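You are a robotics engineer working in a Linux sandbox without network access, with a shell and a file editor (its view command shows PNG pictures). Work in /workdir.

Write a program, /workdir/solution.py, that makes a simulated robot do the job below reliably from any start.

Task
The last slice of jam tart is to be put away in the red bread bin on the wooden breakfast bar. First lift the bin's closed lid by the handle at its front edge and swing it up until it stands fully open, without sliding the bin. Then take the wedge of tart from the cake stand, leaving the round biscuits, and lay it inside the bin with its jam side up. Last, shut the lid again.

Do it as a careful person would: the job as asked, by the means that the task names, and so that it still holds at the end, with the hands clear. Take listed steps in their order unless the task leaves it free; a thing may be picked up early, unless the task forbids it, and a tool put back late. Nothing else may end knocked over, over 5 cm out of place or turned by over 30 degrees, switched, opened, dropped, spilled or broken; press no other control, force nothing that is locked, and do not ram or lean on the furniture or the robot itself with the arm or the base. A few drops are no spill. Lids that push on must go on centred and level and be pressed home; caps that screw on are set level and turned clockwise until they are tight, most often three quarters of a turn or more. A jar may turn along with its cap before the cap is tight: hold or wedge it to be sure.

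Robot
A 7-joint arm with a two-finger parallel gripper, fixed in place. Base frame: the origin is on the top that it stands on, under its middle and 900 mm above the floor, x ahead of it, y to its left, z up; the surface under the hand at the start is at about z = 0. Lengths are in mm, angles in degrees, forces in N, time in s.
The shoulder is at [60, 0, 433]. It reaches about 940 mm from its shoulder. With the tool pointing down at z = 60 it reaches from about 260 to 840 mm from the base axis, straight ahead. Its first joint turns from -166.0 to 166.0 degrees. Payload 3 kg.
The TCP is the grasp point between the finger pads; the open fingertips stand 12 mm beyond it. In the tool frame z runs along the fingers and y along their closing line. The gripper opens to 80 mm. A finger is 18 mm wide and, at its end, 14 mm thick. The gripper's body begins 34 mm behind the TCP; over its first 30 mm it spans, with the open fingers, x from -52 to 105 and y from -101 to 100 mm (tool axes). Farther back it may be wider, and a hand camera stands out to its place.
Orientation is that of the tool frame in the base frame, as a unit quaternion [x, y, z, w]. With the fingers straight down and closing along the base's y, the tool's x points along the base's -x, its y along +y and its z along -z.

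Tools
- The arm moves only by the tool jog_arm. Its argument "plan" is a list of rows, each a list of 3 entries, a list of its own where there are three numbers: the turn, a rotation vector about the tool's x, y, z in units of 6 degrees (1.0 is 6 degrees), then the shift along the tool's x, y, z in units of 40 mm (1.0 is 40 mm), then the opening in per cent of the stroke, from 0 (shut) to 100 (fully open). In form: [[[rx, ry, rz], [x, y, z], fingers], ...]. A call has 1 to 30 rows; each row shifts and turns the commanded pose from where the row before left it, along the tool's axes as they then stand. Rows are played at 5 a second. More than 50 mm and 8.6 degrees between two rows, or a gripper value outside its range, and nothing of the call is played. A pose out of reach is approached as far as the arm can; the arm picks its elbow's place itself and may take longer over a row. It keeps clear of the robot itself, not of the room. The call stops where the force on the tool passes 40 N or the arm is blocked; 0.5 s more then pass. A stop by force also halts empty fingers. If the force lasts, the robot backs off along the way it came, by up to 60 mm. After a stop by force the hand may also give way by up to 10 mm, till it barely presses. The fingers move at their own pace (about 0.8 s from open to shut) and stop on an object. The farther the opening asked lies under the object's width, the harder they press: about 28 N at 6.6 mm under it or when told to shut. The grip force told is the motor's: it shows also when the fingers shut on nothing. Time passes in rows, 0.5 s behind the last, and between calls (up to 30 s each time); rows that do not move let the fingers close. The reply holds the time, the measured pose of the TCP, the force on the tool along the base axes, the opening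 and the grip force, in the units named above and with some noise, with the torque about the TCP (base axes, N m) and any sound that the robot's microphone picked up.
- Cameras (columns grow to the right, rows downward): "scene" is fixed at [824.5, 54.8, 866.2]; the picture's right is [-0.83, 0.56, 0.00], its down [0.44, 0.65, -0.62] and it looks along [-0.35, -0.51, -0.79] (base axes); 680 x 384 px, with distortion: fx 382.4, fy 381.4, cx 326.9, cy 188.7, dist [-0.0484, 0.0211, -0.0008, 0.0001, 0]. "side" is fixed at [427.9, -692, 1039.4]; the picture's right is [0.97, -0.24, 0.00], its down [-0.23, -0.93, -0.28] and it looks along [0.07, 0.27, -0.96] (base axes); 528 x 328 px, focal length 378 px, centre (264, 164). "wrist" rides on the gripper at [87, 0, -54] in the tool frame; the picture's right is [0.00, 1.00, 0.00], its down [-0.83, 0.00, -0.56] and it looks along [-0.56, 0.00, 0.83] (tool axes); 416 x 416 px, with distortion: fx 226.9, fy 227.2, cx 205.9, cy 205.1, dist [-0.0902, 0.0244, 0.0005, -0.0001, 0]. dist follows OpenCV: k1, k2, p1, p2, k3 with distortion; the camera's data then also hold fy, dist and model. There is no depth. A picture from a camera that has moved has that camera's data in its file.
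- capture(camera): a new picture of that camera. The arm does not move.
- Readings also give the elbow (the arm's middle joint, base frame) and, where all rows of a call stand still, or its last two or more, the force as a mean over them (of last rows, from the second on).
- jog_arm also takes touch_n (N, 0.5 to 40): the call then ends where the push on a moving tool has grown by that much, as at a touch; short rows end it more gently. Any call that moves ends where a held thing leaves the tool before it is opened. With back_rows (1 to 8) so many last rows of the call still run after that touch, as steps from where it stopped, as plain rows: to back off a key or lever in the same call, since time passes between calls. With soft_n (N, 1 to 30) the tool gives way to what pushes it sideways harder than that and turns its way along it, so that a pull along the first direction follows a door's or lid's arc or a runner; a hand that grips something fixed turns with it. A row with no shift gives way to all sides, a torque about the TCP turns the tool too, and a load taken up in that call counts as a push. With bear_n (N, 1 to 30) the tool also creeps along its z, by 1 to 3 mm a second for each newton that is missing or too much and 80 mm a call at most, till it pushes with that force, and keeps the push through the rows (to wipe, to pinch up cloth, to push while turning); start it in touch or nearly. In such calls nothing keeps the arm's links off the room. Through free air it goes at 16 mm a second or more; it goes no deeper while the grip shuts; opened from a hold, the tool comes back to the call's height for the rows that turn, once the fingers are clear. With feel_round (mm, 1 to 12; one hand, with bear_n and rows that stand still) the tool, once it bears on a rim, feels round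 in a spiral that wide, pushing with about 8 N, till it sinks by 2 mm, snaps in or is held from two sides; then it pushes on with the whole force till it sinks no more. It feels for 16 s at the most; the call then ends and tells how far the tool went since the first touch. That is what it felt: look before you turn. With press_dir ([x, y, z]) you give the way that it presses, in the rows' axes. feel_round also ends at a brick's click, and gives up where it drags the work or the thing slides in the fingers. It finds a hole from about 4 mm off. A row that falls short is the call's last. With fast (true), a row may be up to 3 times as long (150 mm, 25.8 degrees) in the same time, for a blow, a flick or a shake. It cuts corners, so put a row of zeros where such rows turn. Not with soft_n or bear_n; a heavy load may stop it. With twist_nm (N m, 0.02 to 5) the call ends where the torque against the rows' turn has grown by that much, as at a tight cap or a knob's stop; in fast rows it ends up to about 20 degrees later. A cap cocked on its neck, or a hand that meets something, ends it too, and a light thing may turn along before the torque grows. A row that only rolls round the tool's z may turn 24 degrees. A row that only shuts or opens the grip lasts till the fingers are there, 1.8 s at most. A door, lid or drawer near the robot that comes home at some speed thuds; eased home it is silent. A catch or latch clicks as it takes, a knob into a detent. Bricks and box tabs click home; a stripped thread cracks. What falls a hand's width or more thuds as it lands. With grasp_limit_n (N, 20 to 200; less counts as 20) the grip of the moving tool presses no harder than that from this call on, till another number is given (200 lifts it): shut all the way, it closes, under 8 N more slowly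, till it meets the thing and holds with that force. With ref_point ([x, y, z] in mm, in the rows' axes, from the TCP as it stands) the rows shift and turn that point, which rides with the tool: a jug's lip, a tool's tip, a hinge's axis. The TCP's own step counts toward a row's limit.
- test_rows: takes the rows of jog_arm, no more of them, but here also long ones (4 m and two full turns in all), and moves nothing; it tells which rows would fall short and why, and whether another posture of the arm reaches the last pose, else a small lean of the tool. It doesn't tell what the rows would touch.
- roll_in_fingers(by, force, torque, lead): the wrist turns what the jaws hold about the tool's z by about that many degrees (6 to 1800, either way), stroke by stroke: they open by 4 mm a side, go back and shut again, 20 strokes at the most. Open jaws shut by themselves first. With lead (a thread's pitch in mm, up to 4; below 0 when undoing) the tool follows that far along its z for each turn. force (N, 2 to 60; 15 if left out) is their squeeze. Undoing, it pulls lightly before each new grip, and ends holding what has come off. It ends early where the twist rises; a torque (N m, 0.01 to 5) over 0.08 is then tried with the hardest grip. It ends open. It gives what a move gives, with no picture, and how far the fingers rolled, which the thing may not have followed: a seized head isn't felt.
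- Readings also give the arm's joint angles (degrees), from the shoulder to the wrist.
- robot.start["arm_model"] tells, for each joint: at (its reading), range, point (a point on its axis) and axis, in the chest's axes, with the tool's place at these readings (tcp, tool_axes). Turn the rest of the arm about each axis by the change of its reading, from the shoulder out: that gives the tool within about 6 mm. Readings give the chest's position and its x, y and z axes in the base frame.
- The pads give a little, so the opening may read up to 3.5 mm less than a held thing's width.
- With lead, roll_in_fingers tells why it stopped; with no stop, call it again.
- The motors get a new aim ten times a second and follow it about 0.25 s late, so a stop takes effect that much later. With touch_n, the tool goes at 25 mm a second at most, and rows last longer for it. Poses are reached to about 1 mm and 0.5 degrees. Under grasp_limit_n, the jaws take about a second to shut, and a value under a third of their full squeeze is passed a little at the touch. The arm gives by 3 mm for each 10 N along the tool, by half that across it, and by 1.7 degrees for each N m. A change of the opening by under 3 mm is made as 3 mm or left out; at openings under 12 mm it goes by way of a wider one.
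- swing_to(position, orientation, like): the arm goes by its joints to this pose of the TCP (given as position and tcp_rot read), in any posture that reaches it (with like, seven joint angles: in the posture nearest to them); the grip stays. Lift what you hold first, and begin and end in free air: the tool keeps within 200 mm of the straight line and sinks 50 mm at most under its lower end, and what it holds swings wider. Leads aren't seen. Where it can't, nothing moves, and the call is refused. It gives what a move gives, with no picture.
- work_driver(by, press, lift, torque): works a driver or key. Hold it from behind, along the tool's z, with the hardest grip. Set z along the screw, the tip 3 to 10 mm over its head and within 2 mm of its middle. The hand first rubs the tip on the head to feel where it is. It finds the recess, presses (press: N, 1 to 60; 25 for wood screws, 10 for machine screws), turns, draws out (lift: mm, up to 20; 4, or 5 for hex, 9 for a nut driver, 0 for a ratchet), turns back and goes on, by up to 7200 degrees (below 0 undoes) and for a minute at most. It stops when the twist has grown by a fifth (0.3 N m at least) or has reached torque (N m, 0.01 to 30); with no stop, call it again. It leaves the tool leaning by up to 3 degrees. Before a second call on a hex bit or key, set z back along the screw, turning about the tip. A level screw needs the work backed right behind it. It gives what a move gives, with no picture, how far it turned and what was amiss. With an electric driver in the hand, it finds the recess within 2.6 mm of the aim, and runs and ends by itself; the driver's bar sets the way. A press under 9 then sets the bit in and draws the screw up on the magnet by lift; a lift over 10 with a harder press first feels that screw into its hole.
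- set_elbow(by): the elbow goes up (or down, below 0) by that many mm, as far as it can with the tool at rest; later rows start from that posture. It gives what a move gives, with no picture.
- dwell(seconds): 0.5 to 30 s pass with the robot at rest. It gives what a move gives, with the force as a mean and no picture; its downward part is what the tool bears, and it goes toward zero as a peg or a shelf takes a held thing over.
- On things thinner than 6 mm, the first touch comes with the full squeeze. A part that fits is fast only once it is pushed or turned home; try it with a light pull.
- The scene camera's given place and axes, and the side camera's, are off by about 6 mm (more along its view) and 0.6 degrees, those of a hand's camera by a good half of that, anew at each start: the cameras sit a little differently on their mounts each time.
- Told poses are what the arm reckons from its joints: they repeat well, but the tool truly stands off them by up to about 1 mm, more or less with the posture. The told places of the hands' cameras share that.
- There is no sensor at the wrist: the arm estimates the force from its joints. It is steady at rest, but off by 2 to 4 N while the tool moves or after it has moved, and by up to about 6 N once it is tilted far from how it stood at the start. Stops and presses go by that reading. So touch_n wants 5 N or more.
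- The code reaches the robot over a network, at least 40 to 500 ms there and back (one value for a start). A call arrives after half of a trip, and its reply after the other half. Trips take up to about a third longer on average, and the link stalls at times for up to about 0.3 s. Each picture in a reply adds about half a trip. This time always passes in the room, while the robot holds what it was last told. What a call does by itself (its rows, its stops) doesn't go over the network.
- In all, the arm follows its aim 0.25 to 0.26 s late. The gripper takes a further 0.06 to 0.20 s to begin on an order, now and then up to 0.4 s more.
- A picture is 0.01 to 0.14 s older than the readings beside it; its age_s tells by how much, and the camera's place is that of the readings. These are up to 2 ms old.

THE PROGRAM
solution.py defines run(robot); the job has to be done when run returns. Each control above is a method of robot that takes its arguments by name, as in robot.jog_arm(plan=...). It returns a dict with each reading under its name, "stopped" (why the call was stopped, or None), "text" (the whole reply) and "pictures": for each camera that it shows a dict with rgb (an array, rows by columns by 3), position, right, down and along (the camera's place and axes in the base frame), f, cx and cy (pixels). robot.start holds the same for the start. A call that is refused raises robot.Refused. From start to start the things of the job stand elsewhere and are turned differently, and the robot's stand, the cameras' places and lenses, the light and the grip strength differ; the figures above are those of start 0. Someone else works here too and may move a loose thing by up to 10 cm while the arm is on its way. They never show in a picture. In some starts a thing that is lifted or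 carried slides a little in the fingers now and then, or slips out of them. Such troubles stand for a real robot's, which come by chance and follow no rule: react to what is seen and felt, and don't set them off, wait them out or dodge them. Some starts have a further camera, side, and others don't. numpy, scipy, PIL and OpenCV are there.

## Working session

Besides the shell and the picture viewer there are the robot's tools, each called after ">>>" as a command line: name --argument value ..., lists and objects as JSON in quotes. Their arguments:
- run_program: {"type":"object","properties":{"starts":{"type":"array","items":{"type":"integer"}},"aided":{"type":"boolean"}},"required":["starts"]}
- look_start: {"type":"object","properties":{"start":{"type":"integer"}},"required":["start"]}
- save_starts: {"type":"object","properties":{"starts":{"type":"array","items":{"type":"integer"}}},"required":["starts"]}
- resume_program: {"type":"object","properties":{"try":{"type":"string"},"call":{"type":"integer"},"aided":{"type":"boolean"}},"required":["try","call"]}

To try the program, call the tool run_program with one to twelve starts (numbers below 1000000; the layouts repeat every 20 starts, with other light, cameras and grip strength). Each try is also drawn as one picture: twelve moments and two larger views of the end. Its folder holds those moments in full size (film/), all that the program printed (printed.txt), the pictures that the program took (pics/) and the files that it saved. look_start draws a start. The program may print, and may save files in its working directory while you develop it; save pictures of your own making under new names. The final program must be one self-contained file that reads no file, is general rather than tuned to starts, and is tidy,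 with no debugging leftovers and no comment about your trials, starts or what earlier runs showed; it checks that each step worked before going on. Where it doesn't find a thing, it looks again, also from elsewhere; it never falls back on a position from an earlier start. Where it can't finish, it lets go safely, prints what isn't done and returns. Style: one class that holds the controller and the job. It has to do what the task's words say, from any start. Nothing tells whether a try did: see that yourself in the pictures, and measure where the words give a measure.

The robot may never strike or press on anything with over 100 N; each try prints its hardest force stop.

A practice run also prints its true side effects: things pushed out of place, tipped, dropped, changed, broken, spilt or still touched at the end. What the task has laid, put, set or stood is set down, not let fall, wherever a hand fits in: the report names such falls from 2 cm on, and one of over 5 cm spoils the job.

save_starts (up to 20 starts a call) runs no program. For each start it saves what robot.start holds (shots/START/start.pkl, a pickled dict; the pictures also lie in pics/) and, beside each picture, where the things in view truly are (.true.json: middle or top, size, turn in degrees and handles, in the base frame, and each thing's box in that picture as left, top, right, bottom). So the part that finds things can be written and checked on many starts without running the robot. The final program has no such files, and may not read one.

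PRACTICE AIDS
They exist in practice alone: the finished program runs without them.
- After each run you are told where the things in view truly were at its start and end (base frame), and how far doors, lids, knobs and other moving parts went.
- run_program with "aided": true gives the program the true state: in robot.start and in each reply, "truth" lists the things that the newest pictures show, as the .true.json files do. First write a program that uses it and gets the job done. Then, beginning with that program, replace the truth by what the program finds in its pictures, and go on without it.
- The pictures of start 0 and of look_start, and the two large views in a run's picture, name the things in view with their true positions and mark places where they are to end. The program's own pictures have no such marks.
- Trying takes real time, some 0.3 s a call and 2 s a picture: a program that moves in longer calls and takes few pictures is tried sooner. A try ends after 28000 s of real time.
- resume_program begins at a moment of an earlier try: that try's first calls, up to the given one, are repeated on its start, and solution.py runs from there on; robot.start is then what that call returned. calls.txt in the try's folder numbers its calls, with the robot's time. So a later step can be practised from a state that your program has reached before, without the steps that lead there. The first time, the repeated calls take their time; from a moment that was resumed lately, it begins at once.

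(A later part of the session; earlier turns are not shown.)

>>> run_program --starts '[142,144,146,148,150,151,156,158,153,154]' --aided true

```text
start 142: the program ran to its end; ended at 198 s after 121 calls; force stops 0; side effects: none; picture: runs/040_start142/film.png
truly, at the start (base frame, mm): bread bin lid middle [88.0, 744.0, 136.0], turned to -0.0 degrees (shut 0.0, open 78.0); jam tart slice middle [512.0, 713.0, 109.0], turned 5.0 degrees; bread bin middle [85.0, 810.0, 113.0], turned 3.0 degrees; grater presser middle [438.0, 174.0, 196.0], turned to -0.0 degrees (shut 0.0, open 120.0); grater crank middle [422.0, 182.0, 121.0], turned to -0.0 degrees (shut 0.0, open 360.0); calculator divide key middle [308.0, 366.0, 16.0], slid to -0.0 (shut 0.0, open 3.0); calculator key 9 middle [284.0, 365.0, 16.0], slid to -0.0 (shut 0.0, open 3.0); calculator times key middle [308.0, 341.0, 16.0], slid to -0.0 (shut 0.0, open 3.0); calculator key 6 middle [284.0, 341.0, 16.0], slid to -0.0 (shut 0.0, open 3.0); calculator key 8 middle [260.0, 365.0, 16.0], slid to -0.0 (shut 0.0, open 3.0); calculator minus key middle [309.0, 317.0, 16.0], slid to -0.0 (shut 0.0, open 3.0); calculator key 5 middle [260.0, 340.0, 16.0], slid to -0.0 (shut 0.0, open 3.0); calculator key 3 middle [285.0, 316.0, 16.0], slid to -0.0 (shut 0.0, open 3.0); calculator key 7 middle [236.0, 364.0, 16.0], slid to -0.0 (shut 0.0, open 3.0); calculator plus key middle [309.0, 292.0, 16.0], slid to -0.0 (shut 0.0, open 3.0); calculator key 2 middle [261.0, 316.0, 16.0], slid to -0.0 (shut 0.0, open 3.0)
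truly, at the end (base frame, mm): bread bin lid middle [78.0, 934.0, 160.0], turned to 78.0 degrees (shut 0.0, open 78.0); jam tart slice middle [87.0, 747.0, 39.0], turned 65.0 degrees; bread bin top [84.0, 819.0, 30.0], turned 3.0 degrees; bread bin middle [85.0, 810.0, 113.0], turned 3.0 degrees; dipped biscuit middle [439.0, 774.0, 106.0], turned -27.0 degrees; calculator key 7 middle [236.0, 364.0, 16.0], slid to -0.0 (shut 0.0, open 3.0); calculator key 8 middle [260.0, 365.0, 16.0], slid to -0.0 (shut 0.0, open 3.0); dipped biscuit middle [462.0, 797.0, 117.0], turned -25.0 degrees; calculator key 4 middle [236.0, 340.0, 16.0], slid to -0.0 (shut 0.0, open 3.0); calculator key 9 middle [284.0, 365.0, 16.0], slid to -0.0 (shut 0.0, open 3.0); calculator key 5 middle [260.0, 340.0, 16.0], slid to -0.0 (shut 0.0, open 3.0); calculator middle [272.0, 351.0, 7.0], turned 1.0 degrees; calculator divide key middle [308.0, 366.0, 16.0], slid to -0.0 (shut 0.0, open 3.0)
truly, parts that move: bread bin lid turns from 0 (shut) to 78 (open) degrees: -0 at the start, -0 to 78 on the way, 78 at the end; grater presser turns from 0 (shut) to 120 (open) degrees: -0 at the start, -0 to -0 on the way, -0 at the end; grater crank turns from 0 (shut) to 360 (open) degrees: -0 at the start, -0 to -0 on the way, -0 at the end; calculator divide key slides from 0 (shut) to 3 (open) mm: -0 at the start, -0 to -0 on the way, -0 at the end; calculator key 9 slides from 0 (shut) to 3 (open) mm: -0 at the start, -0 to -0 on the way, -0 at the end; calculator times key slides from 0 (shut) to 3 (open) mm: -0 at the start, -0 to -0 on the way, -0 at the end; calculator key 6 slides from 0 (shut) to 3 (open) mm: -0 at the start, -0 to -0 on the way, -0 at the end; calculator key 8 slides from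 0 (shut) to 3 (open) mm: -0 at the start, -0 to -0 on the way, -0 at the end
Not done: shut the lid (Done: in).

start 144: the program ran to its end; ended at 161 s after 94 calls; force stops 0; side effects: none; picture: runs/040_start144/film.png
truly, at the start (base frame, mm): bread bin lid middle [417.0, 615.0, 136.0], turned to -0.0 degrees (shut 0.0, open 78.0); jam tart slice middle [733.0, 279.0, 109.0], turned -32.0 degrees; bread bin middle [463.0, 663.0, 113.0], turned -44.0 degrees; nutcracker lever middle [-132.0, 392.0, 180.0], turned to 0.1 degrees (shut 0.0, open 55.0)
truly, at the end (base frame, mm): bread bin lid middle [550.0, 753.0, 160.0], turned to 78.0 degrees (shut 0.0, open 78.0); jam tart slice middle [432.0, 635.0, 39.0], turned -132.0 degrees; bread bin top [470.0, 670.0, 30.0], turned -44.0 degrees; bread bin middle [463.0, 663.0, 113.0], turned -44.0 degrees; dipped biscuit middle [712.0, 372.0, 106.0], turned -64.0 degrees; dipped biscuit middle [744.0, 376.0, 117.0], turned -62.0 degrees
truly, parts that move: bread bin lid turns from 0 (shut) to 78 (open) degrees: -0 at the start, -0 to 78 on the way, 78 at the end; nutcracker lever turns from 0 (shut) to 55 (open) degrees: 0.1 at the start, 0.1 to 0.1 on the way, 0.1 at the end; calculator key 7 slides from 0 (shut) to 3 (open) mm: -0 at the start, -0 to -0 on the way, -0 at the end; calculator key 4 slides from 0 (shut) to 3 (open) mm: -0 at the start, -0 to -0 on the way, -0 at the end; calculator key 8 slides from 0 (shut) to 3 (open) mm: -0 at the start, -0 to -0 on the way, -0 at the end; calculator key 5 slides from 0 (shut) to 3 (open) mm: -0 at the start, -0 to -0 on the way, -0 at the end; calculator key 1 slides from 0 (shut) to 3 (open) mm: -0 at the start, -0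 to -0 on the way, -0 at the end; calculator key 9 slides from 0 (shut) to 3 (open) mm: -0 at the start, -0 to -0 on the way, -0 at the end
Not done: shut the lid (Done: in).

start 146: the program ran to its end; ended at 365 s after 231 calls; force stops 0; side effects: none; picture: runs/040_start146/film.png
truly, at the start (base frame, mm): bread bin lid middle [275.0, -216.0, 136.0], turned to -0.0 degrees (shut 0.0, open 78.0); jam tart slice middle [288.0, -676.0, 109.0], turned -73.0 degrees; bread bin middle [342.0, -210.0, 113.0], turned -85.0 degrees
truly, at the end (base frame, mm): bread bin lid middle [466.0, -200.0, 160.0], turned to 78.0 degrees (shut 0.0, open 78.0); jam tart slice middle [299.0, -213.0, 39.0], turned -173.0 degrees; bread bin top [350.0, -210.0, 30.0], turned -85.0 degrees; bread bin middle [341.0, -210.0, 113.0], turned -85.0 degrees; dipped biscuit middle [334.0, -593.0, 106.0], turned -105.0 degrees; calculator middle [-59.0, -602.0, 7.0], turned -77.0 degrees; dipped biscuit middle [361.0, -612.0, 117.0], turned -104.0 degrees; cake stand middle [331.0, -655.0, 63.0], turned -85.0 degrees; chocolate chip biscuit middle [352.0, -651.0, 106.0], turned -105.0 degrees; cocoa biscuit middle [389.0, -700.0, 106.0], turned -105.0 degrees
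truly, parts that move: bread bin lid turns from 0 (shut) to 78 (open) degrees: -0 at the start, -0 to 78 on the way, 78 at the end; calculator key 9 slides from 0 (shut) to 3 (open) mm: -0 at the start, -0 to -0 on the way, -0 at the end; calculator divide key slides from 0 (shut) to 3 (open) mm: -0 at the start, -0 to -0 on the way, -0 at the end; calculator key 7 slides from 0 (shut) to 3 (open) mm: -0 at the start, -0 to -0 on the way, -0 at the end; calculator key 8 slides from 0 (shut) to 3 (open) mm: -0 at the start, -0 to -0 on the way, -0 at the end; calculator key 4 slides from 0 (shut) to 3 (open) mm: -0 at the start, -0 to -0 on the way, -0 at the end; calculator key 1 slides from 0 (shut) to 3 (open) mm: -0 at the start, -0 to -0 on the way, -0 at the end
Not done: shut the lid (Done: in).

start 148: the program ran to its end; ended at 140 s after 93 calls; force stops 0; side effects: none; picture: runs/040_start148/film.png
truly, at the start (base frame, mm): bread bin lid middle [468.0, 515.0, 136.0], turned to -0.0 degrees (shut 0.0, open 78.0); jam tart slice middle [760.0, 150.0, 109.0], turned 131.0 degrees; bread bin middle [521.0, 555.0, 113.0], turned -53.0 degrees; nutcracker lever middle [-33.0, 345.0, 180.0], turned to 0.1 degrees (shut 0.0, open 55.0); walnut middle [202.0, 165.0, 21.0], turned 45.0 degrees; walnut middle [158.0, 159.0, 21.0], turned 169.0 degrees
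truly, at the end (base frame, mm): bread bin lid middle [621.0, 629.0, 160.0], turned to 78.0 degrees (shut 0.0, open 78.0); jam tart slice middle [489.0, 531.0, 39.0], turned 39.0 degrees; bread bin top [528.0, 560.0, 30.0], turned -53.0 degrees; bread bin middle [521.0, 555.0, 113.0], turned -53.0 degrees
truly, parts that move: bread bin lid turns from 0 (shut) to 78 (open) degrees: -0 at the start, -0 to 78 on the way, 78 at the end; nutcracker lever turns from 0 (shut) to 55 (open) degrees: 0.1 at the start, 0.1 to 0.1 on the way, 0.1 at the end; calculator key 7 slides from 0 (shut) to 3 (open) mm: -0 at the start, -0 to -0 on the way, -0 at the end; calculator key 4 slides from 0 (shut) to 3 (open) mm: -0 at the start, -0 to -0 on the way, -0 at the end; calculator key 8 slides from 0 (shut) to 3 (open) mm: -0 at the start, -0 to -0 on the way, -0 at the end; calculator key 1 slides from 0 (shut) to 3 (open) mm: -0 at the start, -0 to -0 on the way, -0 at the end; calculator key 5 slides from 0 (shut) to 3 (open) mm: -0 at the start, -0 to -0 on the way, -0 at the end; calculator key 9 slides from 0 (shut) to 3 (open) mm: -0 at the start, -0 to -0 on the way, -0 at the end
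Not done: shut the lid (Done: in).

start 150: the program ran to its end; ended at 159 s after 102 calls; force stops 0; side effects: none; picture: runs/040_start150/film.png
truly, at the start (base frame, mm): bread bin lid middle [313.0, 712.0, 136.0], turned to -0.0 degrees (shut 0.0, open 78.0); jam tart slice middle [632.0, 380.0, 109.0], turned -31.0 degrees; bread bin middle [359.0, 761.0, 113.0], turned -43.0 degrees
truly, at the end (base frame, mm): bread bin lid middle [444.0, 852.0, 160.0], turned to 78.0 degrees (shut 0.0, open 78.0); jam tart slice middle [317.0, 713.0, 39.0], turned 22.0 degrees; bread bin top [365.0, 767.0, 30.0], turned -43.0 degrees; bread bin middle [359.0, 761.0, 113.0], turned -43.0 degrees; dipped biscuit middle [611.0, 472.0, 106.0], turned -63.0 degrees; dipped biscuit middle [642.0, 476.0, 117.0], turned -64.0 degrees
truly, parts that move: bread bin lid turns from 0 (shut) to 78 (open) degrees: -0 at the start, -0 to 78 on the way, 78 at the end; calculator divide key slides from 0 (shut) to 3 (open) mm: -0 at the start, -0 to -0 on the way, -0 at the end; calculator key 9 slides from 0 (shut) to 3 (open) mm: -0 at the start, -0 to -0 on the way, -0 at the end; calculator key 8 slides from 0 (shut) to 3 (open) mm: -0 at the start, -0 to -0 on the way, -0 at the end; calculator key 7 slides from 0 (shut) to 3 (open) mm: -0 at the start, -0 to -0 on the way, -0 at the end; calculator times key slides from 0 (shut) to 3 (open) mm: -0 at the start, -0 to -0 on the way, -0 at the end; calculator key 6 slides from 0 (shut) to 3 (open) mm: -0 at the start, -0 to -0 on the way, -0 at the end; calculator key 5 slides from 0 (shut) to 3 (open) mm: -0 at the start, -0 to -0 on the way, -0 at the end
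Not done: shut the lid (Done: in).

start 151: the program ran to its end; ended at 773 s after 483 calls; force stops 2, the hardest at 40 N; side effects: tart slice tipped; picture: runs/040_start151/film.png
truly, at the start (base frame, mm): bread bin lid middle [347.0, -133.0, 136.0], turned to -0.0 degrees (shut 0.0, open 78.0); jam tart slice middle [291.0, -569.0, 109.0], turned -74.0 degrees; bread bin middle [414.0, -134.0, 113.0], turned -91.0 degrees
truly, at the end (base frame, mm): bread bin lid middle [538.0, -136.0, 160.0], turned to 78.0 degrees (shut 0.0, open 78.0); jam tart slice middle [260.0, 46.0, 34.0], turned -46.0 degrees; bread bin top [423.0, -134.0, 30.0], turned -91.0 degrees; bread bin middle [414.0, -134.0, 113.0], turned -91.0 degrees
truly, parts that move: bread bin lid turns from 0 (shut) to 78 (open) degrees: -0 at the start, -0 to 78 on the way, 78 at the end; calculator divide key slides from 0 (shut) to 3 (open) mm: -0 at the start, -0 to -0 on the way, -0 at the end; calculator key 9 slides from 0 (shut) to 3 (open) mm: -0 at the start, -0 to -0 on the way, -0 at the end; calculator key 8 slides from 0 (shut) to 3 (open) mm: -0 at the start, -0 to -0 on the way, -0 at the end; calculator key 7 slides from 0 (shut) to 3 (open) mm: -0 at the start, -0 to -0 on the way, -0 at the end; calculator times key slides from 0 (shut) to 3 (open) mm: -0 at the start, -0 to -0 on the way, -0 at the end; calculator key 6 slides from 0 (shut) to 3 (open) mm: -0 at the start, -0 to -0 on the way, -0 at the end; calculator key 4 slides from 0 (shut) to 3 (open) mm: -0 at the start, -0 to -0 on the way, -0 at the end
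Not done: lay the tart in the bin, shut the lid (the tart could not be laid in with its jam side up).

start 156: the program ran to its end; ended at 148 s after 107 calls; force stops 0; side effects: none; picture: runs/040_start156/film.png
truly, at the start (base frame, mm): bread bin lid middle [313.0, -350.0, 136.0], turned to -0.0 degrees (shut 0.0, open 78.0); jam tart slice middle [250.0, -760.0, 109.0], turned -80.0 degrees; bread bin middle [379.0, -355.0, 113.0], turned -94.0 degrees; dipped biscuit middle [305.0, -682.0, 106.0], turned -112.0 degrees; dipped biscuit middle [329.0, -704.0, 117.0], turned -111.0 degrees; chocolate chip biscuit middle [315.0, -742.0, 106.0], turned -112.0 degrees
truly, at the end (base frame, mm): bread bin lid middle [503.0, -364.0, 160.0], turned to 78.0 degrees (shut 0.0, open 78.0); jam tart slice middle [338.0, -356.0, 39.0], turned -2.0 degrees; bread bin top [388.0, -355.0, 30.0], turned -94.0 degrees; bread bin middle [379.0, -355.0, 113.0], turned -94.0 degrees; dipped biscuit middle [305.0, -682.0, 106.0], turned -112.0 degrees; dipped biscuit middle [329.0, -704.0, 117.0], turned -113.0 degrees; calculator key 7 middle [-71.0, -464.0, 16.0], slid to -0.0 (shut 0.0, open 3.0); chocolate chip biscuit middle [315.0, -742.0, 106.0], turned -112.0 degrees; calculator key 8 middle [-69.0, -488.0, 16.0], slid to -0.0 (shut 0.0, open 3.0); calculator key 9 middle [-66.0, -512.0, 16.0], slid to -0.0 (shut 0.0, open 3.0); cake stand middle [295.0, -743.0, 63.0], turned -92.0 degrees; calculator divide key middle [-64.0, -536.0, 16.0], slid to -0.0 (shut 0.0, open 3.0); calculator key 4 middle [-96.0, -467.0, 16.0], slid to -0.0 (shut 0.0, open 3.0); calculator middle [-82.0, -502.0, 7.0], turned -84.0 degrees; calculator key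 5 middle [-93.0, -491.0, 16.0], slid to -0.0 (shut 0.0, open 3.0)
truly, parts that move: bread bin lid turns from 0 (shut) to 78 (open) degrees: -0 at the start, -0 to 78 on the way, 78 at the end; calculator key 7 slides from 0 (shut) to 3 (open) mm: -0 at the start, -0 to -0 on the way, -0 at the end; calculator key 8 slides from 0 (shut) to 3 (open) mm: -0 at the start, -0 to -0 on the way, -0 at the end; calculator key 9 slides from 0 (shut) to 3 (open) mm: -0 at the start, -0 to -0 on the way, -0 at the end; calculator key 4 slides from 0 (shut) to 3 (open) mm: -0 at the start, -0 to -0 on the way, -0 at the end; calculator divide key slides from 0 (shut) to 3 (open) mm: -0 at the start, -0 to -0 on the way, -0 at the end; calculator key 5 slides from 0 (shut) to 3 (open) mm: -0 at the start, -0 to -0 on the way, -0 at the end; calculator key 6 slides from 0 (shut) to 3 (open) mm: -0 at the start, -0 to -0 on the way, -0 at the end
Not done: shut the lid (Done: in).

start 158: the program ran to its end; ended at 178 s after 133 calls; force stops 0; side effects: none; picture: runs/040_start158/film.png
truly, at the start (base frame, mm): bread bin lid middle [241.0, -231.0, 136.0], turned to -0.0 degrees (shut 0.0, open 78.0); jam tart slice middle [180.0, -712.0, 109.0], turned -82.0 degrees; bread bin middle [307.0, -232.0, 113.0], turned -90.0 degrees
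truly, at the end (base frame, mm): bread bin lid middle [432.0, -232.0, 160.0], turned to 78.0 degrees (shut 0.0, open 78.0); jam tart slice middle [265.0, -231.0, 39.0], turned -178.0 degrees; bread bin top [316.0, -232.0, 30.0], turned -90.0 degrees; bread bin middle [307.0, -232.0, 113.0], turned -90.0 degrees; dipped biscuit middle [238.0, -637.0, 106.0], turned -114.0 degrees; dipped biscuit middle [260.0, -659.0, 117.0], turned -114.0 degrees; chocolate chip biscuit middle [246.0, -697.0, 106.0], turned -114.0 degrees
truly, parts that move: bread bin lid turns from 0 (shut) to 78 (open) degrees: -0 at the start, -0 to 78 on the way, 78 at the end; calculator divide key slides from 0 (shut) to 3 (open) mm: -0 at the start, -0 to -0 on the way, -0 at the end; calculator key 9 slides from 0 (shut) to 3 (open) mm: -0 at the start, -0 to -0 on the way, -0 at the end; calculator key 8 slides from 0 (shut) to 3 (open) mm: -0 at the start, -0 to -0 on the way, -0 at the end; calculator times key slides from 0 (shut) to 3 (open) mm: -0 at the start, -0 to -0 on the way, -0 at the end; calculator key 6 slides from 0 (shut) to 3 (open) mm: -0 at the start, -0 to -0 on the way, -0 at the end; calculator key 7 slides from 0 (shut) to 3 (open) mm: -0 at the start, -0 to -0 on the way, -0 at the end; calculator key 5 slides from 0 (shut) to 3 (open) mm: -0 at the start, -0 to -0 on the way, -0 at the end
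Not done: shut the lid (Done: in).

start 153: the program ran to its end; ended at 144 s after 97 calls; force stops 0; side effects: none; picture: runs/040_start153/film.png
truly, at the start (base frame, mm): bread bin lid middle [278.0, -295.0, 136.0], turned to -0.0 degrees (shut 0.0, open 78.0); jam tart slice middle [226.0, -711.0, 109.0], turned -78.0 degrees; bread bin middle [345.0, -301.0, 113.0], turned -95.0 degrees
truly, at the end (base frame, mm): bread bin lid middle [469.0, -312.0, 160.0], turned to 78.0 degrees (shut 0.0, open 78.0); jam tart slice middle [282.0, -297.0, 39.0], turned -33.0 degrees; bread bin top [353.0, -301.0, 30.0], turned -95.0 degrees; bread bin middle [344.0, -300.0, 113.0], turned -95.0 degrees; dipped biscuit middle [279.0, -632.0, 106.0], turned -110.0 degrees; dipped biscuit middle [303.0, -653.0, 117.0], turned -109.0 degrees; calculator key 7 middle [-62.0, -476.0, 16.0], slid to -0.0 (shut 0.0, open 3.0); chocolate chip biscuit middle [292.0, -691.0, 106.0], turned -110.0 degrees; calculator key 8 middle [-59.0, -499.0, 16.0], slid to -0.0 (shut 0.0, open 3.0); cake stand middle [270.0, -693.0, 63.0], turned -90.0 degrees; calculator key 9 middle [-56.0, -523.0, 16.0], slid to -0.0 (shut 0.0, open 3.0); calculator key 4 middle [-86.0, -479.0, 16.0], slid to -0.0 (shut 0.0, open 3.0); calculator divide key middle [-53.0, -547.0, 16.0], slid to -0.0 (shut 0.0, open 3.0); calculator key 5 middle [-83.0, -503.0, 16.0], slid to -0.0 (shut 0.0, open 3.0); calculator middle [-71.0, -513.0, 7.0], turned -82.0 degrees; calculator key 6 middle [-80.0, -526.0, 16.0], slid to -0.0 (shut 0.0, open 3.0)
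truly, parts that move: bread bin lid turns from 0 (shut) to 78 (open) degrees: -0 at the start, -0 to 78 on the way, 78 at the end; calculator key 7 slides from 0 (shut) to 3 (open) mm: -0 at the start, -0 to -0 on the way, -0 at the end; calculator key 8 slides from 0 (shut) to 3 (open) mm: -0 at the start, -0 to -0 on the way, -0 at the end; calculator key 4 slides from 0 (shut) to 3 (open) mm: -0 at the start, -0 to -0 on the way, -0 at the end; calculator key 9 slides from 0 (shut) to 3 (open) mm: -0 at the start, -0 to -0 on the way, -0 at the end; calculator key 5 slides from 0 (shut) to 3 (open) mm: -0 at the start, -0 to -0 on the way, -0 at the end; calculator key 1 slides from 0 (shut) to 3 (open) mm: -0 at the start, -0 to -0 on the way, -0 at the end; calculator divide key slides from 0 (shut) to 3 (open) mm: -0 at the start, -0 to -0 on the way, -0 at the end
Not done: shut the lid (Done: in).

start 154: the program ran to its end; ended at 220 s after 120 calls; force stops 0; side effects: tart slice broken; picture: runs/040_start154/film.png
truly, at the start (base frame, mm): bread bin lid middle [481.0, 529.0, 136.0], turned to -0.0 degrees (shut 0.0, open 78.0); jam tart slice middle [768.0, 245.0, 109.0], turned -30.0 degrees; bread bin middle [532.0, 572.0, 113.0], turned -49.0 degrees
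truly, at the end (base frame, mm): bread bin lid middle [626.0, 653.0, 160.0], turned to 78.0 degrees (shut 0.0, open 78.0); jam tart slice middle [500.0, 542.0, 39.0], turned 42.0 degrees; bread bin top [538.0, 578.0, 30.0], turned -49.0 degrees; bread bin middle [531.0, 572.0, 113.0], turned -49.0 degrees; dipped biscuit middle [744.0, 337.0, 106.0], turned -62.0 degrees; dipped biscuit middle [775.0, 342.0, 117.0], turned -61.0 degrees; calculator key 7 middle [351.0, 173.0, 16.0], slid to -0.0 (shut 0.0, open 3.0); calculator key 8 middle [371.0, 160.0, 16.0], slid to -0.0 (shut 0.0, open 3.0); calculator key 9 middle [391.0, 146.0, 16.0], slid to -0.0 (shut 0.0, open 3.0); calculator key 4 middle [338.0, 153.0, 16.0], slid to -0.0 (shut 0.0, open 3.0); calculator key 5 middle [358.0, 139.0, 16.0], slid to -0.0 (shut 0.0, open 3.0); calculator divide key middle [411.0, 133.0, 16.0], slid to -0.0 (shut 0.0, open 3.0); calculator middle [373.0, 141.0, 7.0], turned -34.0 degrees; chocolate chip biscuit middle [796.0, 307.0, 106.0], turned -62.0 degrees
truly, parts that move: bread bin lid turns from 0 (shut) to 78 (open) degrees: -0 at the start, -0 to 78 on the way, 78 at the end; calculator key 7 slides from 0 (shut) to 3 (open) mm: -0 at the start, -0 to -0 on the way, -0 at the end; calculator key 8 slides from 0 (shut) to 3 (open) mm: -0 at the start, -0 to -0 on the way, -0 at the end; calculator key 9 slides from 0 (shut) to 3 (open) mm: -0 at the start, -0 to -0 on the way, -0 at the end; calculator key 4 slides from 0 (shut) to 3 (open) mm: -0 at the start, -0 to -0 on the way, -0 at the end; calculator divide key slides from 0 (shut) to 3 (open) mm: -0 at the start, -0 to -0 on the way, -0 at the end; calculator key 5 slides from 0 (shut) to 3 (open) mm: -0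 at the start, -0 to -0 on the way, -0 at the end; calculator key 6 slides from 0 (shut) to 3 (open) mm: -0 at the start, -0 to -0 on the way, -0 at the end
Not done: shut the lid (Done: in).
```

```bash
cd /workdir; python3 dev/summ.py 040 | cut -c1-170
```

```text
== 040_start142  maxF 7.0 holds 1 grip -1.0 32 [ 60. 105. 285. 120.   1.] grip 1.0 12 [-23. 105. 245.  56.   0.]
   72 #11 held -4 4.7 m 0.79 48.8/0.0 tilt 0 slid [-0.2 -0.3 -0.5  0.1]
   101 pinch True n5 max 12.1 end 1.48
   113 rake-free DROP at [266.9 144.9 117.9] r 308
   124 #12 tart True sh 0.71 up d [ -5.1 -41.7   0.   36.7] err [-0.5 -0.2  6.5 -0.4]
   137 measured True [294.4 176.7  14. ] head 173 up [13.3 -3.4] true tilt 14 err [ 1.4 -0.5  0.5 -0.3]
   172 pinch True n3 max 10.5 end 0.92
== 040_start144  maxF 6.9 holds 1 grip -1.0 -12 [-100.   85.  285.  120.    1.] grip -1.0 -12 [-26.  85. 245.  56.   0.]
   74 pinch True n1 max 2.1 end 1.10
   85 rake-free DROP at [277.3 169.9 120.8] r 330
   94 #12 tart True sh 0.85 up d [ 13.7 -19.4 -10.   -1.7] err [ 2.2  0.6  5.5 -0.6]
   107 measured True [296.9 157.6   6.2] head 26 up [-5.3 -0.1] true tilt 5 err [-1.4  0.7  1.7 -0.3]
   132 pinch True n1 max 1.2 end 0.92
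   135 #19 held -4 4.7 m 0.82 40.8/1.0 tilt 5 slid [-1.2  0.4  2.2 -0.2]
   138 #20 held -4 4.7 m 0.83 40.8/0.9 tilt 5 slid [-0.8  0.4  2.5 -0.2]
   142 #21 held -4 4.5 m 0.83 40.8/0.7 tilt 5 slid [-1.8 -0.2  2.   0.6]
   147 #22 held -4 4.7 m 0.84 40.8/1.3 tilt 5 slid [-1.9 -0.3  3.1  0.3]
== 040_start146  maxF 11.0 holds 1 grip 1.0 12 [ 80.  85. 285. 120.   1.] grip -1.0 0 [-103.  136.  290.   56.    0.] grip 1.0 -52 1 grip 1.0 -52 1 grip 1.0 -12 [-15.  85
   81 pinch True n3 max 1.6 end 1.28
   90 rake-free DROP at [273.  230.6 139.5] r 279
   92    text: ow a turn about the tool's z of: [240.0, -200.0]
   102 #12 tart True sh 0.97 DOWN d [-24.  -60.4 -20.  -26.3] err [-1.1 -0.3 -0.5  0. ]
   110 measured True [326.9 266.1   0. ] head 118 up [0. 0.] true tilt 180 err [-1.1 -0.5 -0.5  0.4]
   151 pinch True n5 max 3.3 end 0.86
   159 #20 held 28 17.8 m 0.63 39.0/1.1 tilt 180 slid [ 0.1 -0.6  0.2  0.1]
   164 #21 held -4 4.6 m 0.7 39.0/0.8 tilt 180 slid [-0.3 -0.2  0.3  0.7]
   194 measured True [135.6   0.6  30. ] head 14 up [0. 0.] true tilt 180 err [ 0.1 -0.6 -0.5 -0.1]
   206 #28 tart False
   206 reach False
   226 measured True [135.2   0.2  30. ] head 14 up [0. 0.] true tilt 180 err [-0.4 -0.8 -0.5 -0. ]
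   261 pinch True n3 max 1.5 end 1.28
   285 #36 held -20 0.0 m 0.81 47.4/0.6 tilt 86 slid [  3.8  -2.    5.  155.6]
   300 #37 tart True sh 0.92 up d [ 6.2 -6.1  0.   1.4] err [-1.4 -1.1 -0.5  0.1]
   305 measured True [142.   -4.3  30. ] head 15 up [0. 0.] true tilt 0 err [-1.5 -1.3 -0.5  0.1]
   339 pinch True n3 max 1.9 end 1.46
   357 swing False [ -5.7  32.2  11.5   0.3 122.1 -48.6 -37.5] None
   357 swing False [ 12.8  28.4 -22.2   5.9 139.2 -52.4  -4.9] None
   357 swing False [  3.6  32.5 -20.7   1.4 145.6 -48.9  13.3] None
   357 swing False [-25.4  28.   16.    6.  140.7 -52.5  -6.1] None
   357 swing False [ 33.2  34.2 -27.9   0.7 116.2 -50.  -33. ] None
   357 swing False [ 27.6  36.3 -45.3   1.3 139.3 -48.4  18.2] None
   357 NO OPTION look_from_above
   357 swing False [ -3.6  -2.7  35.6  55.6 102.1 -53.7 -96. ] None
   357 swing False [  19.8   -1.1    7.7   54.4  117.1  -49.1 -104.3] None
   357 swing False [ 15.5   2.7  -5.3  46.3 172.  -43.8  85.8] None
   357 swing False [-10.    4.   23.1  45.1 157.8 -39.6  94.1] None
   357 swing False [ -3.9  10.   20.9  33.5 151.3 -24.9 131. ] None
   357 swing False [  0.2 -16.1  36.2  79.1 103.6 -73.6 -72.2] None
   357 NO OPTION look_from_above
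   357 swing False [ -5.3  32.6  11.5  -0.1 122.2 -48.6 -37.1] None
   357 swing False [ 13.2  29.  -22.3   5.4 139.  -52.3  -4.2] None
   357 swing False [  4.   33.1 -20.8   0.7 145.2 -48.7  13.9] None
   357 swing False [-25.   28.4  16.1   5.4 140.9 -52.4  -5.8] None
   357 swing False [ 33.6  34.7 -27.9   0.3 116.1 -50.2 -32.3] None
   357 swing False [ 26.1  36.8 -43.5   0.6 139.2 -48.3  18.7] None
   357 NO OPTION look_from_above
   364 swing True [ 9.1  0.1 -9.3 -0.1 -0.1  0.2 -0.3] None
== 040_start148  maxF 6.3 holds 1 grip 1.0 12 [-92.  85. 285. 120.   1.] grip 1.0 12 [-31.  85. 290.  56.   0.]
   64 pinch True n1 max 1.6 end 1.36
   76 rake-free DROP at [280.  201.7 132.1] r 383
   77    text: low a turn about the tool's z of: [240.0, -210.0]
   86 #12 tart True sh 0.98 up d [-13.    1.8 -20.   -3.2] err [-1.3 -0.1 -0.5 -0. ]
   96 measured True [288.2 204.9   0. ] head -149 up [0. 0.] true tilt 0 err [-0.9  0.3 -0.5  0.3]
   115 pinch True n1 max 1.7 end 1.34
== 040_start150  maxF 7.2 holds 1 grip 1.0 12 [111. 105. 285. 120.   1.] grip 1.0 12 [ 37. 105. 285. 120.   1.]
   84 pinch True n3 max 1.4 end 0.86
   88    stop: stopped in row 10: the held thing left the tool; t F [ 0.2 -0.4  1.3]
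   93 LOST at [534.4 402.2 138.8]
   94 rake-free DROP at [188.9 370.2 138.9] r 117
   105 #12 tart True sh 0.9 up d [ 33.5  -1.8   0.  -10.8] err [ 1.   1.3 -3.5 -2.7]
   128 pinch True n1 max 2.5 end 1.78
== 040_start151 Not done: lay the tart in the bin, shut the lid (the tart could not be laid in with its jam side up). maxF 7.6 holds 1 grip 1.0 12 [106. 105. 285. 120.   
   71 pinch True n1 max 3.8 end 1.10
   82 rake-free DROP at [277.9 199.3 134.9] r 268
   83    text: low a turn about the tool's z of: [230.0, -200.0]
   94 #12 tart True sh 0.9 DOWN d [-60.9 -31.7 -10.   -4.2] err [-1.  -3.7  5.5  2.4]
   105 measured True [348.4 218.2   2.1] head 166 up [4.6 2.5] true tilt 175 err [ 0.5 -0.4 -2.4  0.6]
   127 pinch True n1 max 1.7 end 1.34
   130 #19 held -44 44.0 m 0.41 40.1/1.2 tilt 179 slid [-0.7  0.6 -1.6 -0.6]
   141 swing True [-8.6  0.3  8.6 -0.   1.   0.2 -0.8] None
   141 #20 tart True sh 0.71 DOWN d [ -6.4 -10.    0.    2.5] err [-5.2 -8.9 15.5  1.9]
   148 measured True [348.8 218.9   2.1] head 166 up [4.4 2.5] true tilt 175 err [ 0.9  0.1 -2.4  0.1]
   170 pinch True n1 max 1.8 end 1.34
   187 #29 held 0 0.0 m 0.42 37.8/1.1 tilt 180 slid [-0.3  0.1 -2.2 -0.4]
   190 #30 held 8 5.5 m 0.49 37.8/1.8 tilt 179 slid [-0.1  0.7 -2.9 -0.2]
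   199 swing False [ 10.3  41.5 -12.2  15.9  25.3 -76.8  43.1] None
   199 swing False [-16.8  38.9  15.5  15.6  31.6 -75.4  38. ] None
   199 swing False [-10.9  40.4  -7.8  16.   44.4 -75.1  72.6] None
   199 swing False [-39.   36.6  29.7  18.1  43.1 -76.7  51.2] None
   199 swing False [ 18.4  51.3 -38.9  16.5  28.5 -76.8  85.2] None
   199 swing False [-67.3  41.   67.3  15.3  42.4 -74.4  29.4] None
   199 NO OPTION look_from_above
   199 swing False [ 14.   19.2  21.   47.5  18.9 -65.4 -37.5] None
   199 swing False [ 10.8   9.5  25.3  63.8  23.6 -81.9 -12.9] None
   199 swing False [-14.1   7.8  53.2  64.6  13.1 -85.4  -6.4] None
   199 swing False [-17.4  18.3  53.5  48.1  11.1 -68.1 -32.5] None
   199 swing False [  8.1  -0.9  25.7  81.5  30.9 -96.5   8.7] None
   199 swing False [ 40.9   5.   -8.4  63.2  38.7 -79.4 -22.6] None
   199 NO OPTION look_from_above
   199 swing False [-10.   31.2  21.5   8.6 178.2  -4.4 -35. ] None
   199 swing False [-13.3  38.   13.7  15.8  20.4 -70.7  18.4] None
   199 swing False [ 14.9  40.7 -15.   16.4  14.2 -73.   23.1] None
   199 swing False [ -4.   29.1  -8.4  27.   42.3 -78.2  48.5] None
   199 swing False [-32.   31.8  26.9  23.5  32.7 -75.7  32.8] None
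   199 swing False [-63.3  39.6  64.9  15.2  30.4 -68.3  10.8] None
   199 NO OPTION look_from_above
   210 #31 tart True sh 0.95 DOWN d [ 5.2  2.2  0.  -0.5] err [ 4.4  0.8 -0.5  0.2]
   216 measured True [142.6   1.3  30. ] head 45 up [0. 0.] true tilt 180 err [-0.4  0.2 -0.5  0.4]
   236 pinch True n1 max 1.7 end 1.58
   266 LOST at [ 330.6 -116.5  117.6]
   277 #38 tart True sh 0.97 DOWN d [-19.8  -8.2   0.  178.6] err [-0.3  1.5 -0.5  0.9]
   284 measured True [131.2 -20.8  25.9] head -137 up [ 0.  -7.2] true tilt 180 err [ 1.7  0.5 -4.6  1. ]
   284 NO OPTION turn_tart
   298    stop: stopped in row 7: the force on the tool passed its F [1.3 1.2 1. ]
   299 reach False
   327 measured True [132.6 -19.6  30. ] head -137 up [0. 0.] true tilt 180 err [-0.1  0.5 -0.5  0.8]
   327 NO OPTION turn_tart
   347 pinch True n1 max 2.3 end 1.56
   349 #51 held 12 7.9 m 0.84 38.2/1.4 tilt 179 slid [ 2.8 -1.2 -0.   0.6]
   351 #52 held 12 7.9 m 0.72 38.2/1.8 tilt 180 slid [ 2.8 -0.7  0.   0.7]
   361 LOST at [ 286.8 -130.6   80. ]
   370 swing False [ -0.2  24.2  -7.1  11.4 145.2 -23.1  -3. ] None
   370 swing False [ 21.9  26.3 -29.9  11.5 139.9 -23.6   1.2] None
   370 swing False [-27.6  25.6  12.1   9.2 157.8 -21.9   8.7] None
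   370 swing False [-55.5  26.2  49.8  11.5 156.8 -23.5 -12.2] None
   370 swing False [ 31.2  35.  -50.3   9.3 136.3 -22.3  25.6] None
   370 swing False [-134.1   -3.9  124.5   12.1  128.2  -26.    10.6] None
   370 NO OPTION look_from_above
   370 swing False [  3.4   3.8  33.6  45.3 115.7 -16.7 -90.3] None
   370 swing False [ 25.1   4.8  11.   44.9 121.2 -14.7 -93.8] None
   370 swing False [  6.7  -6.7  33.3  61.8 117.7 -34.  -64.2] None
   370 swing False [ 25.   -5.   12.7  61.2 125.5 -31.2 -69. ] None
   370 swing False [ -1.2  -2.6  17.6  57.  169.4 -26.9  65.4] None
   370 swing False [ -0.7   6.8  18.9  41.4 174.5 -10.6  90.5] None
   370 NO OPTION look_from_above
   370 swing False [ -3.5  23.2   5.   12.9 127.  -18.8 -40.9] None
   370 swing False [ -2.2  14.7  -9.4  24.3 146.7 -26.8  -9.1] None
   370 swing False [-21.   14.7   9.4  24.3 146.5 -26.8  -8.9] None
   370 swing False [ 16.8  14.6 -28.3  24.2 146.9 -26.8  -9.3] None
   370 swing False [ -7.4  21.1 -18.7  16.4 161.5 -20.8  26.2] None
   370 swing False [ 35.7  26.2 -34.9  13.6 118.8 -21.6 -34.7] None
   370 NO OPTION look_from_above
   377 #53 tart True sh 0.9 DOWN d [-1.3 12.9  0.  10.5] err [  5.4   5.6 -10.5  -1. ]
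   385 measured True [171.8  -6.4  27.7] head -169 up [0.7 1. ] true tilt 180 err [ 0.  -0.2 -2.8 -0.1]
   395 #56 tart False
   395 reach False
   401 swing False [  6.7  15.4   5.6  11.7 108.8 -49.5  42.8] None
   401 swing False [ 34.9  18.4 -23.7  11.8 100.7 -50.3  49.3] None
   401 swing False [-42.3  18.4  56.5  11.8 121.8 -50.2  32.3] None
   401 swing False [-14.7  17.   18.4   9.6 120.4 -48.4  55.1] None
   401 swing False [-53.7  30.5  79.9   9.8 130.3 -50.1   4.1] None
   401 swing False [  7.4  25.9  14.8  12.7 103.2 -60.3  25. ] None
   401 NO OPTION look_from_above
   401 swing False [ 16.9  -7.2  40.1  46.7  78.7 -41.8 -43.7] None
   401 swing False [ 35.9  -6.2  20.3  46.3  83.5 -40.1 -46.7] None
   401 swing False [  2.8 -22.7  60.5  64.1  71.2 -63.6 -12.1] None
   401 swing False [ 20.2 -17.7  39.8  63.2  80.7 -59.1 -17.6] None
   401 swing False [-16.1 -15.7  75.9  48.2  65.  -48.6 -35.3] None
   401 swing False [ 47.3 -16.1   9.5  62.4  92.1 -55.3 -24.6] None
   401 NO OPTION look_from_above
   401 swing False [ 10.   12.2  11.5  14.3  90.  -43.9   5.7] None
   401 swing False [  5.9   3.7   2.6  25.7 109.6 -51.9  37.6] None
   401 swing False [ 49.2  15.2 -28.4  15.   81.8 -46.7  11.9] None
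   401 swing False [-29.   14.1  51.5  13.8  98.  -42.   -0.4] None
   401 swing False [ 30.3   3.6 -21.8  25.6 109.9 -51.9  37.3] None
   401 swing False [-35.9   6.8  51.8  22.  102.1 -49.1  20.2] None
   401 NO OPTION look_from_above
   419 measured True [172.   -5.9  27.6] head -169 up [0.8 1.3] true tilt 180 err [-0.3 -0.6 -2.9 -0.2]
   433    stop: stopped in row 9: the force on the tool passed its F [ 0.2 -1.7  0. ]
   443 pinch True n1 max 2.9 end 0.82
   464 LOST at [ 265.3 -132.8   75.1]
   473 swing False [-15.5  43.5  12.3  12.4  46.5 -67.   37.5] None
   473 swing False [-54.   40.1  52.7  12.2  58.2 -66.2  28.2] None
   473 swing False [ 56.3  -0.8 -62.5  11.9  94.9 -74.8  20.4] None
   473 swing False [-92.5  43.5  93.2  12.5  70.  -67.2  18.9] None
   473 swing False [-162.1   -1.2  165.8   12.7   20.8  -75.1   36.7] None
   473 swing False [-26.9  57.6  14.6  12.9  48.1 -77.6  59.6] None
   473 NO OPTION look_from_above
   473 swing False [ -4.1  17.8  43.7  49.1  32.5 -57.4 -62.9] None
   473 swing False [ 27.2  14.9  11.3  48.4  42.4 -55.2 -69.6] None
   473 swing False [ 18.    5.   19.8  64.9  49.2 -71.7 -46. ] None
   473 swing False [ -5.1   8.   45.6  65.4  38.1 -73.6 -38.8] None
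   473 swing False [  8.4  -5.   25.   82.8  56.8 -87.4 -24. ] None
   473 swing False [-10.   -2.3  48.4  83.1  44.5 -88.5 -16.7] None
   473 NO OPTION look_from_above
   473 swing False [ -3.2  39.3   7.7  18.   27.8 -65.   -2.3] None
   473 swing False [-20.   27.7  12.2  28.6  56.  -70.2  23.1] None
   473 swing False [-42.4  36.3  47.6  17.3  36.  -62.2  -8.5] None
   473 swing False [ -5.6  43.6 -18.3  20.5  55.8 -63.1  69.9] None
   473 swing False [ 57.4  22.2 -57.5  24.9  53.2 -66.9   2. ] None
   473 swing False [ 35.4  33.  -43.4  28.7  50.3 -70.6  27.6] None
   473 NO OPTION look_from_above
   482 #66 tart True sh 0.71 DOWN d [-83.7 -54.    0.   91.8] err [ 1.2  4.  -5.5 11.9]
   491 measured False [195.3 -99.1  20. ] head 152 up [0. 0.] true tilt 172 err [ 18.9 -17.8  -5.5  10.9]
   496 #69 tart False
   502 #70 tart True sh 0.93 DOWN d [-33.4  55.9   0.  -11.6] err [-0.  -2.3 -5.5  0.3]
   517 measured False [ 198.9 -164.1   20. ] head 141 up [0. 0.] true tilt 172 err [ 8.6 -8.1 -5.5  4.3]
   529 #73 tart True sh 0.79 DOWN d [-13.1  15.4 -10.   -0.7] err [ -5.6   6.2 -15.5   3.7]
   544 measured True [ 199.7 -176.4   22. ] head 136 up [5.4 5.9] true tilt 172 err [-0.4  0.3 -3.5  0.1]
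   544 NO OPTION move_tart
   544 NO OPTION rake_tart
   546 #76 tart False
   555 #77 tart False
   559 #78 tart False
   563 #79 tart False
   566 #80 tart False
   585 measured True [ 200.3 -175.    21. ] head 136 up [4.5 4.7] true tilt 172 err [ 0.1 -1.2 -4.5 -0.1]
   585 NO OPTION move_tart
   585 NO OPTION rake_tart
   588 #84 tart False
   596 #85 tart False
   621 measured True [ 200.1 -174.9   21.1] head 137 up [5.4 5.1] true tilt 172 err [ 0.3 -1.1 -4.4  0.2]
   621 NO OPTION rake_tart
   624 #89 tart False
   632 #90 tart False
   635 #91 tart False
   638 #92 tart False
   642 #93 tart False
   663 measured True [ 199.7 -174.6   19.9] head 136 up [3.4 5.3] true tilt 172 err [ 0.8 -1.  -5.6  0. ]
   663 NO OPTION move_tart
   663 NO OPTION rake_tart
   666 #97 tart False
   675 #98 tart False
   704 measured True [ 199.9 -174.8   21.3] head 136 up [6.3 4.7] true tilt 172 err [ 0.5 -1.1 -4.2  0.1]
   704 NO OPTION move_tart
   704 NO OPTION rake_tart
   706 #102 tart False
   715 #103 tart False
   737 measured True [ 200.3 -174.8   20.8] head 136 up [4.5 4.2] true tilt 172 err [ 0.2 -1.3 -4.7 -0.1]
   737 NO OPTION rake_tart
   740 #107 tart False
   748 #108 tart False
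   773 measured True [ 199.1 -174.4   20.6] head 137 up [5.7 7.5] true tilt 172 err [ 1.3 -0.8 -4.9  0.2]
== 040_start153  maxF 6.5 holds 1 grip 1.0 12 [105. 105. 285. 120.   0.] grip -1.0 12 [ 46. 105. 285. 120.   1.]
   62 pinch True n1 max 1.2 end 0.90
   78 LOST at [ 114.9 -420.7  109. ]
   81 rake-free DROP at [261.9 139.2 109.5] r 313
   89 #12 tart False
   94 #13 tart True sh 0.9 up d [ 242.5 -196.9   80.   -50.5] err [ 0.5  0.7 -0.5  0.2]
   105 #17 held -4 4.7 m 0.84 49.0/0.1 tilt 0 slid [-0.2  0.6 -0.5  0.2]
   112 pinch True n1 max 2.0 end 0.98
   114 #18 held -4 4.7 m 0.71 40.3/1.4 tilt 1 slid [ 0.4 -0.8 -0.3  0.2]
   120 #19 held -4 4.6 m 0.82 40.3/0.8 tilt 1 slid [ 0.7 -0.3  0.2  0.1]
   124 #20 held -4 4.7 m 0.78 40.3/0.7 tilt 1 slid [ 0.7  0.1 -0.5  0.3]
   128 #21 held -4 4.7 m 0.73 40.3/0.8 tilt 1 slid [-0.1  0.1  0.3 -0.2]
== 040_start154  maxF 5.7 holds 1 grip 1.0 12 [ 73.  85. 285. 120.   1.] grip 1.0 12 [ 44.  85. 290.  56.   0.]
   110 pinch True n5 max 2.9 end 1.04
   124 LOST at [504.8 249.6 136.1]
   126 rake-free DROP at [273.7 224.5 136.6] r 281
   139 #12 tart True sh 0.74 up d [ 20.9 -23.1 -20.  -13. ] err [ 0.4  1.3 -0.5  0.7]
   153 measured True [268.2 253.7   0. ] head 136 up [0. 0.] true tilt 0 err [ 0.3  1.4 -0.5  0.9]
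   188 pinch True n3 max 1.7 end 1.36
== 040_start156  maxF 5.4 holds 1 grip 1.0 12 [ 78.  85. 285. 120.   1.] grip 1.0 12 [ 23.  85. 245.  56.   0.]
   80 pinch True n5 max 1.9 end 1.40
   88 rake-free DROP at [278.6 200.2 131.6] r 263
   97 #12 tart True sh 0.99 up d [-54.3 -13.8 -20.    5.1] err [ 0.3 -0.2 -0.5 -0.4]
   106 measured True [336.3 184.4   0. ] head 157 up [0. 0.] true tilt 0 err [-0.5 -0.6 -0.5 -0.4]
   122 pinch True n1 max 1.6 end 0.92
== 040_start158  maxF 8.3 holds 1 grip 1.0 12 [ 84.  85. 285. 120.   1.] grip -1.0 -12 [-16.  85. 245.  56.   0.] grip -1.0 0 [-16.  85. 290.  56.   0.]
   64 pinch True n1 max 2.0 end 1.28
   72 rake-free DROP at [235.3 328.3 138.4] r 179
   83 #12 tart True sh 0.87 up d [ -70.7  -65.2  -20.  -108.6] err [ 0.3  0.7 -4.5 -0.8]
   90 measured True [325.8 310.    3.3] head 16 up [-4.6 -0.3] true tilt 5 err [-0.7  0.6 -1.2 -0.5]
   107 pinch True n1 max 2.0 end 1.52
   114 LOST at [  20.3 -542.5   61.7]
   123 #19 tart True sh 0.92 up d [  9.2  -1.1 -10.   -1.1] err [ 4.5 -1.   5.5 -0.3]
   132 measured True [328.7 310.9   3.6] head 16 up [-4.6  0. ] true tilt 5 err [-0.8  0.5 -0.9  0.1]
   149 pinch True n1 max 2.0 end 1.76
```

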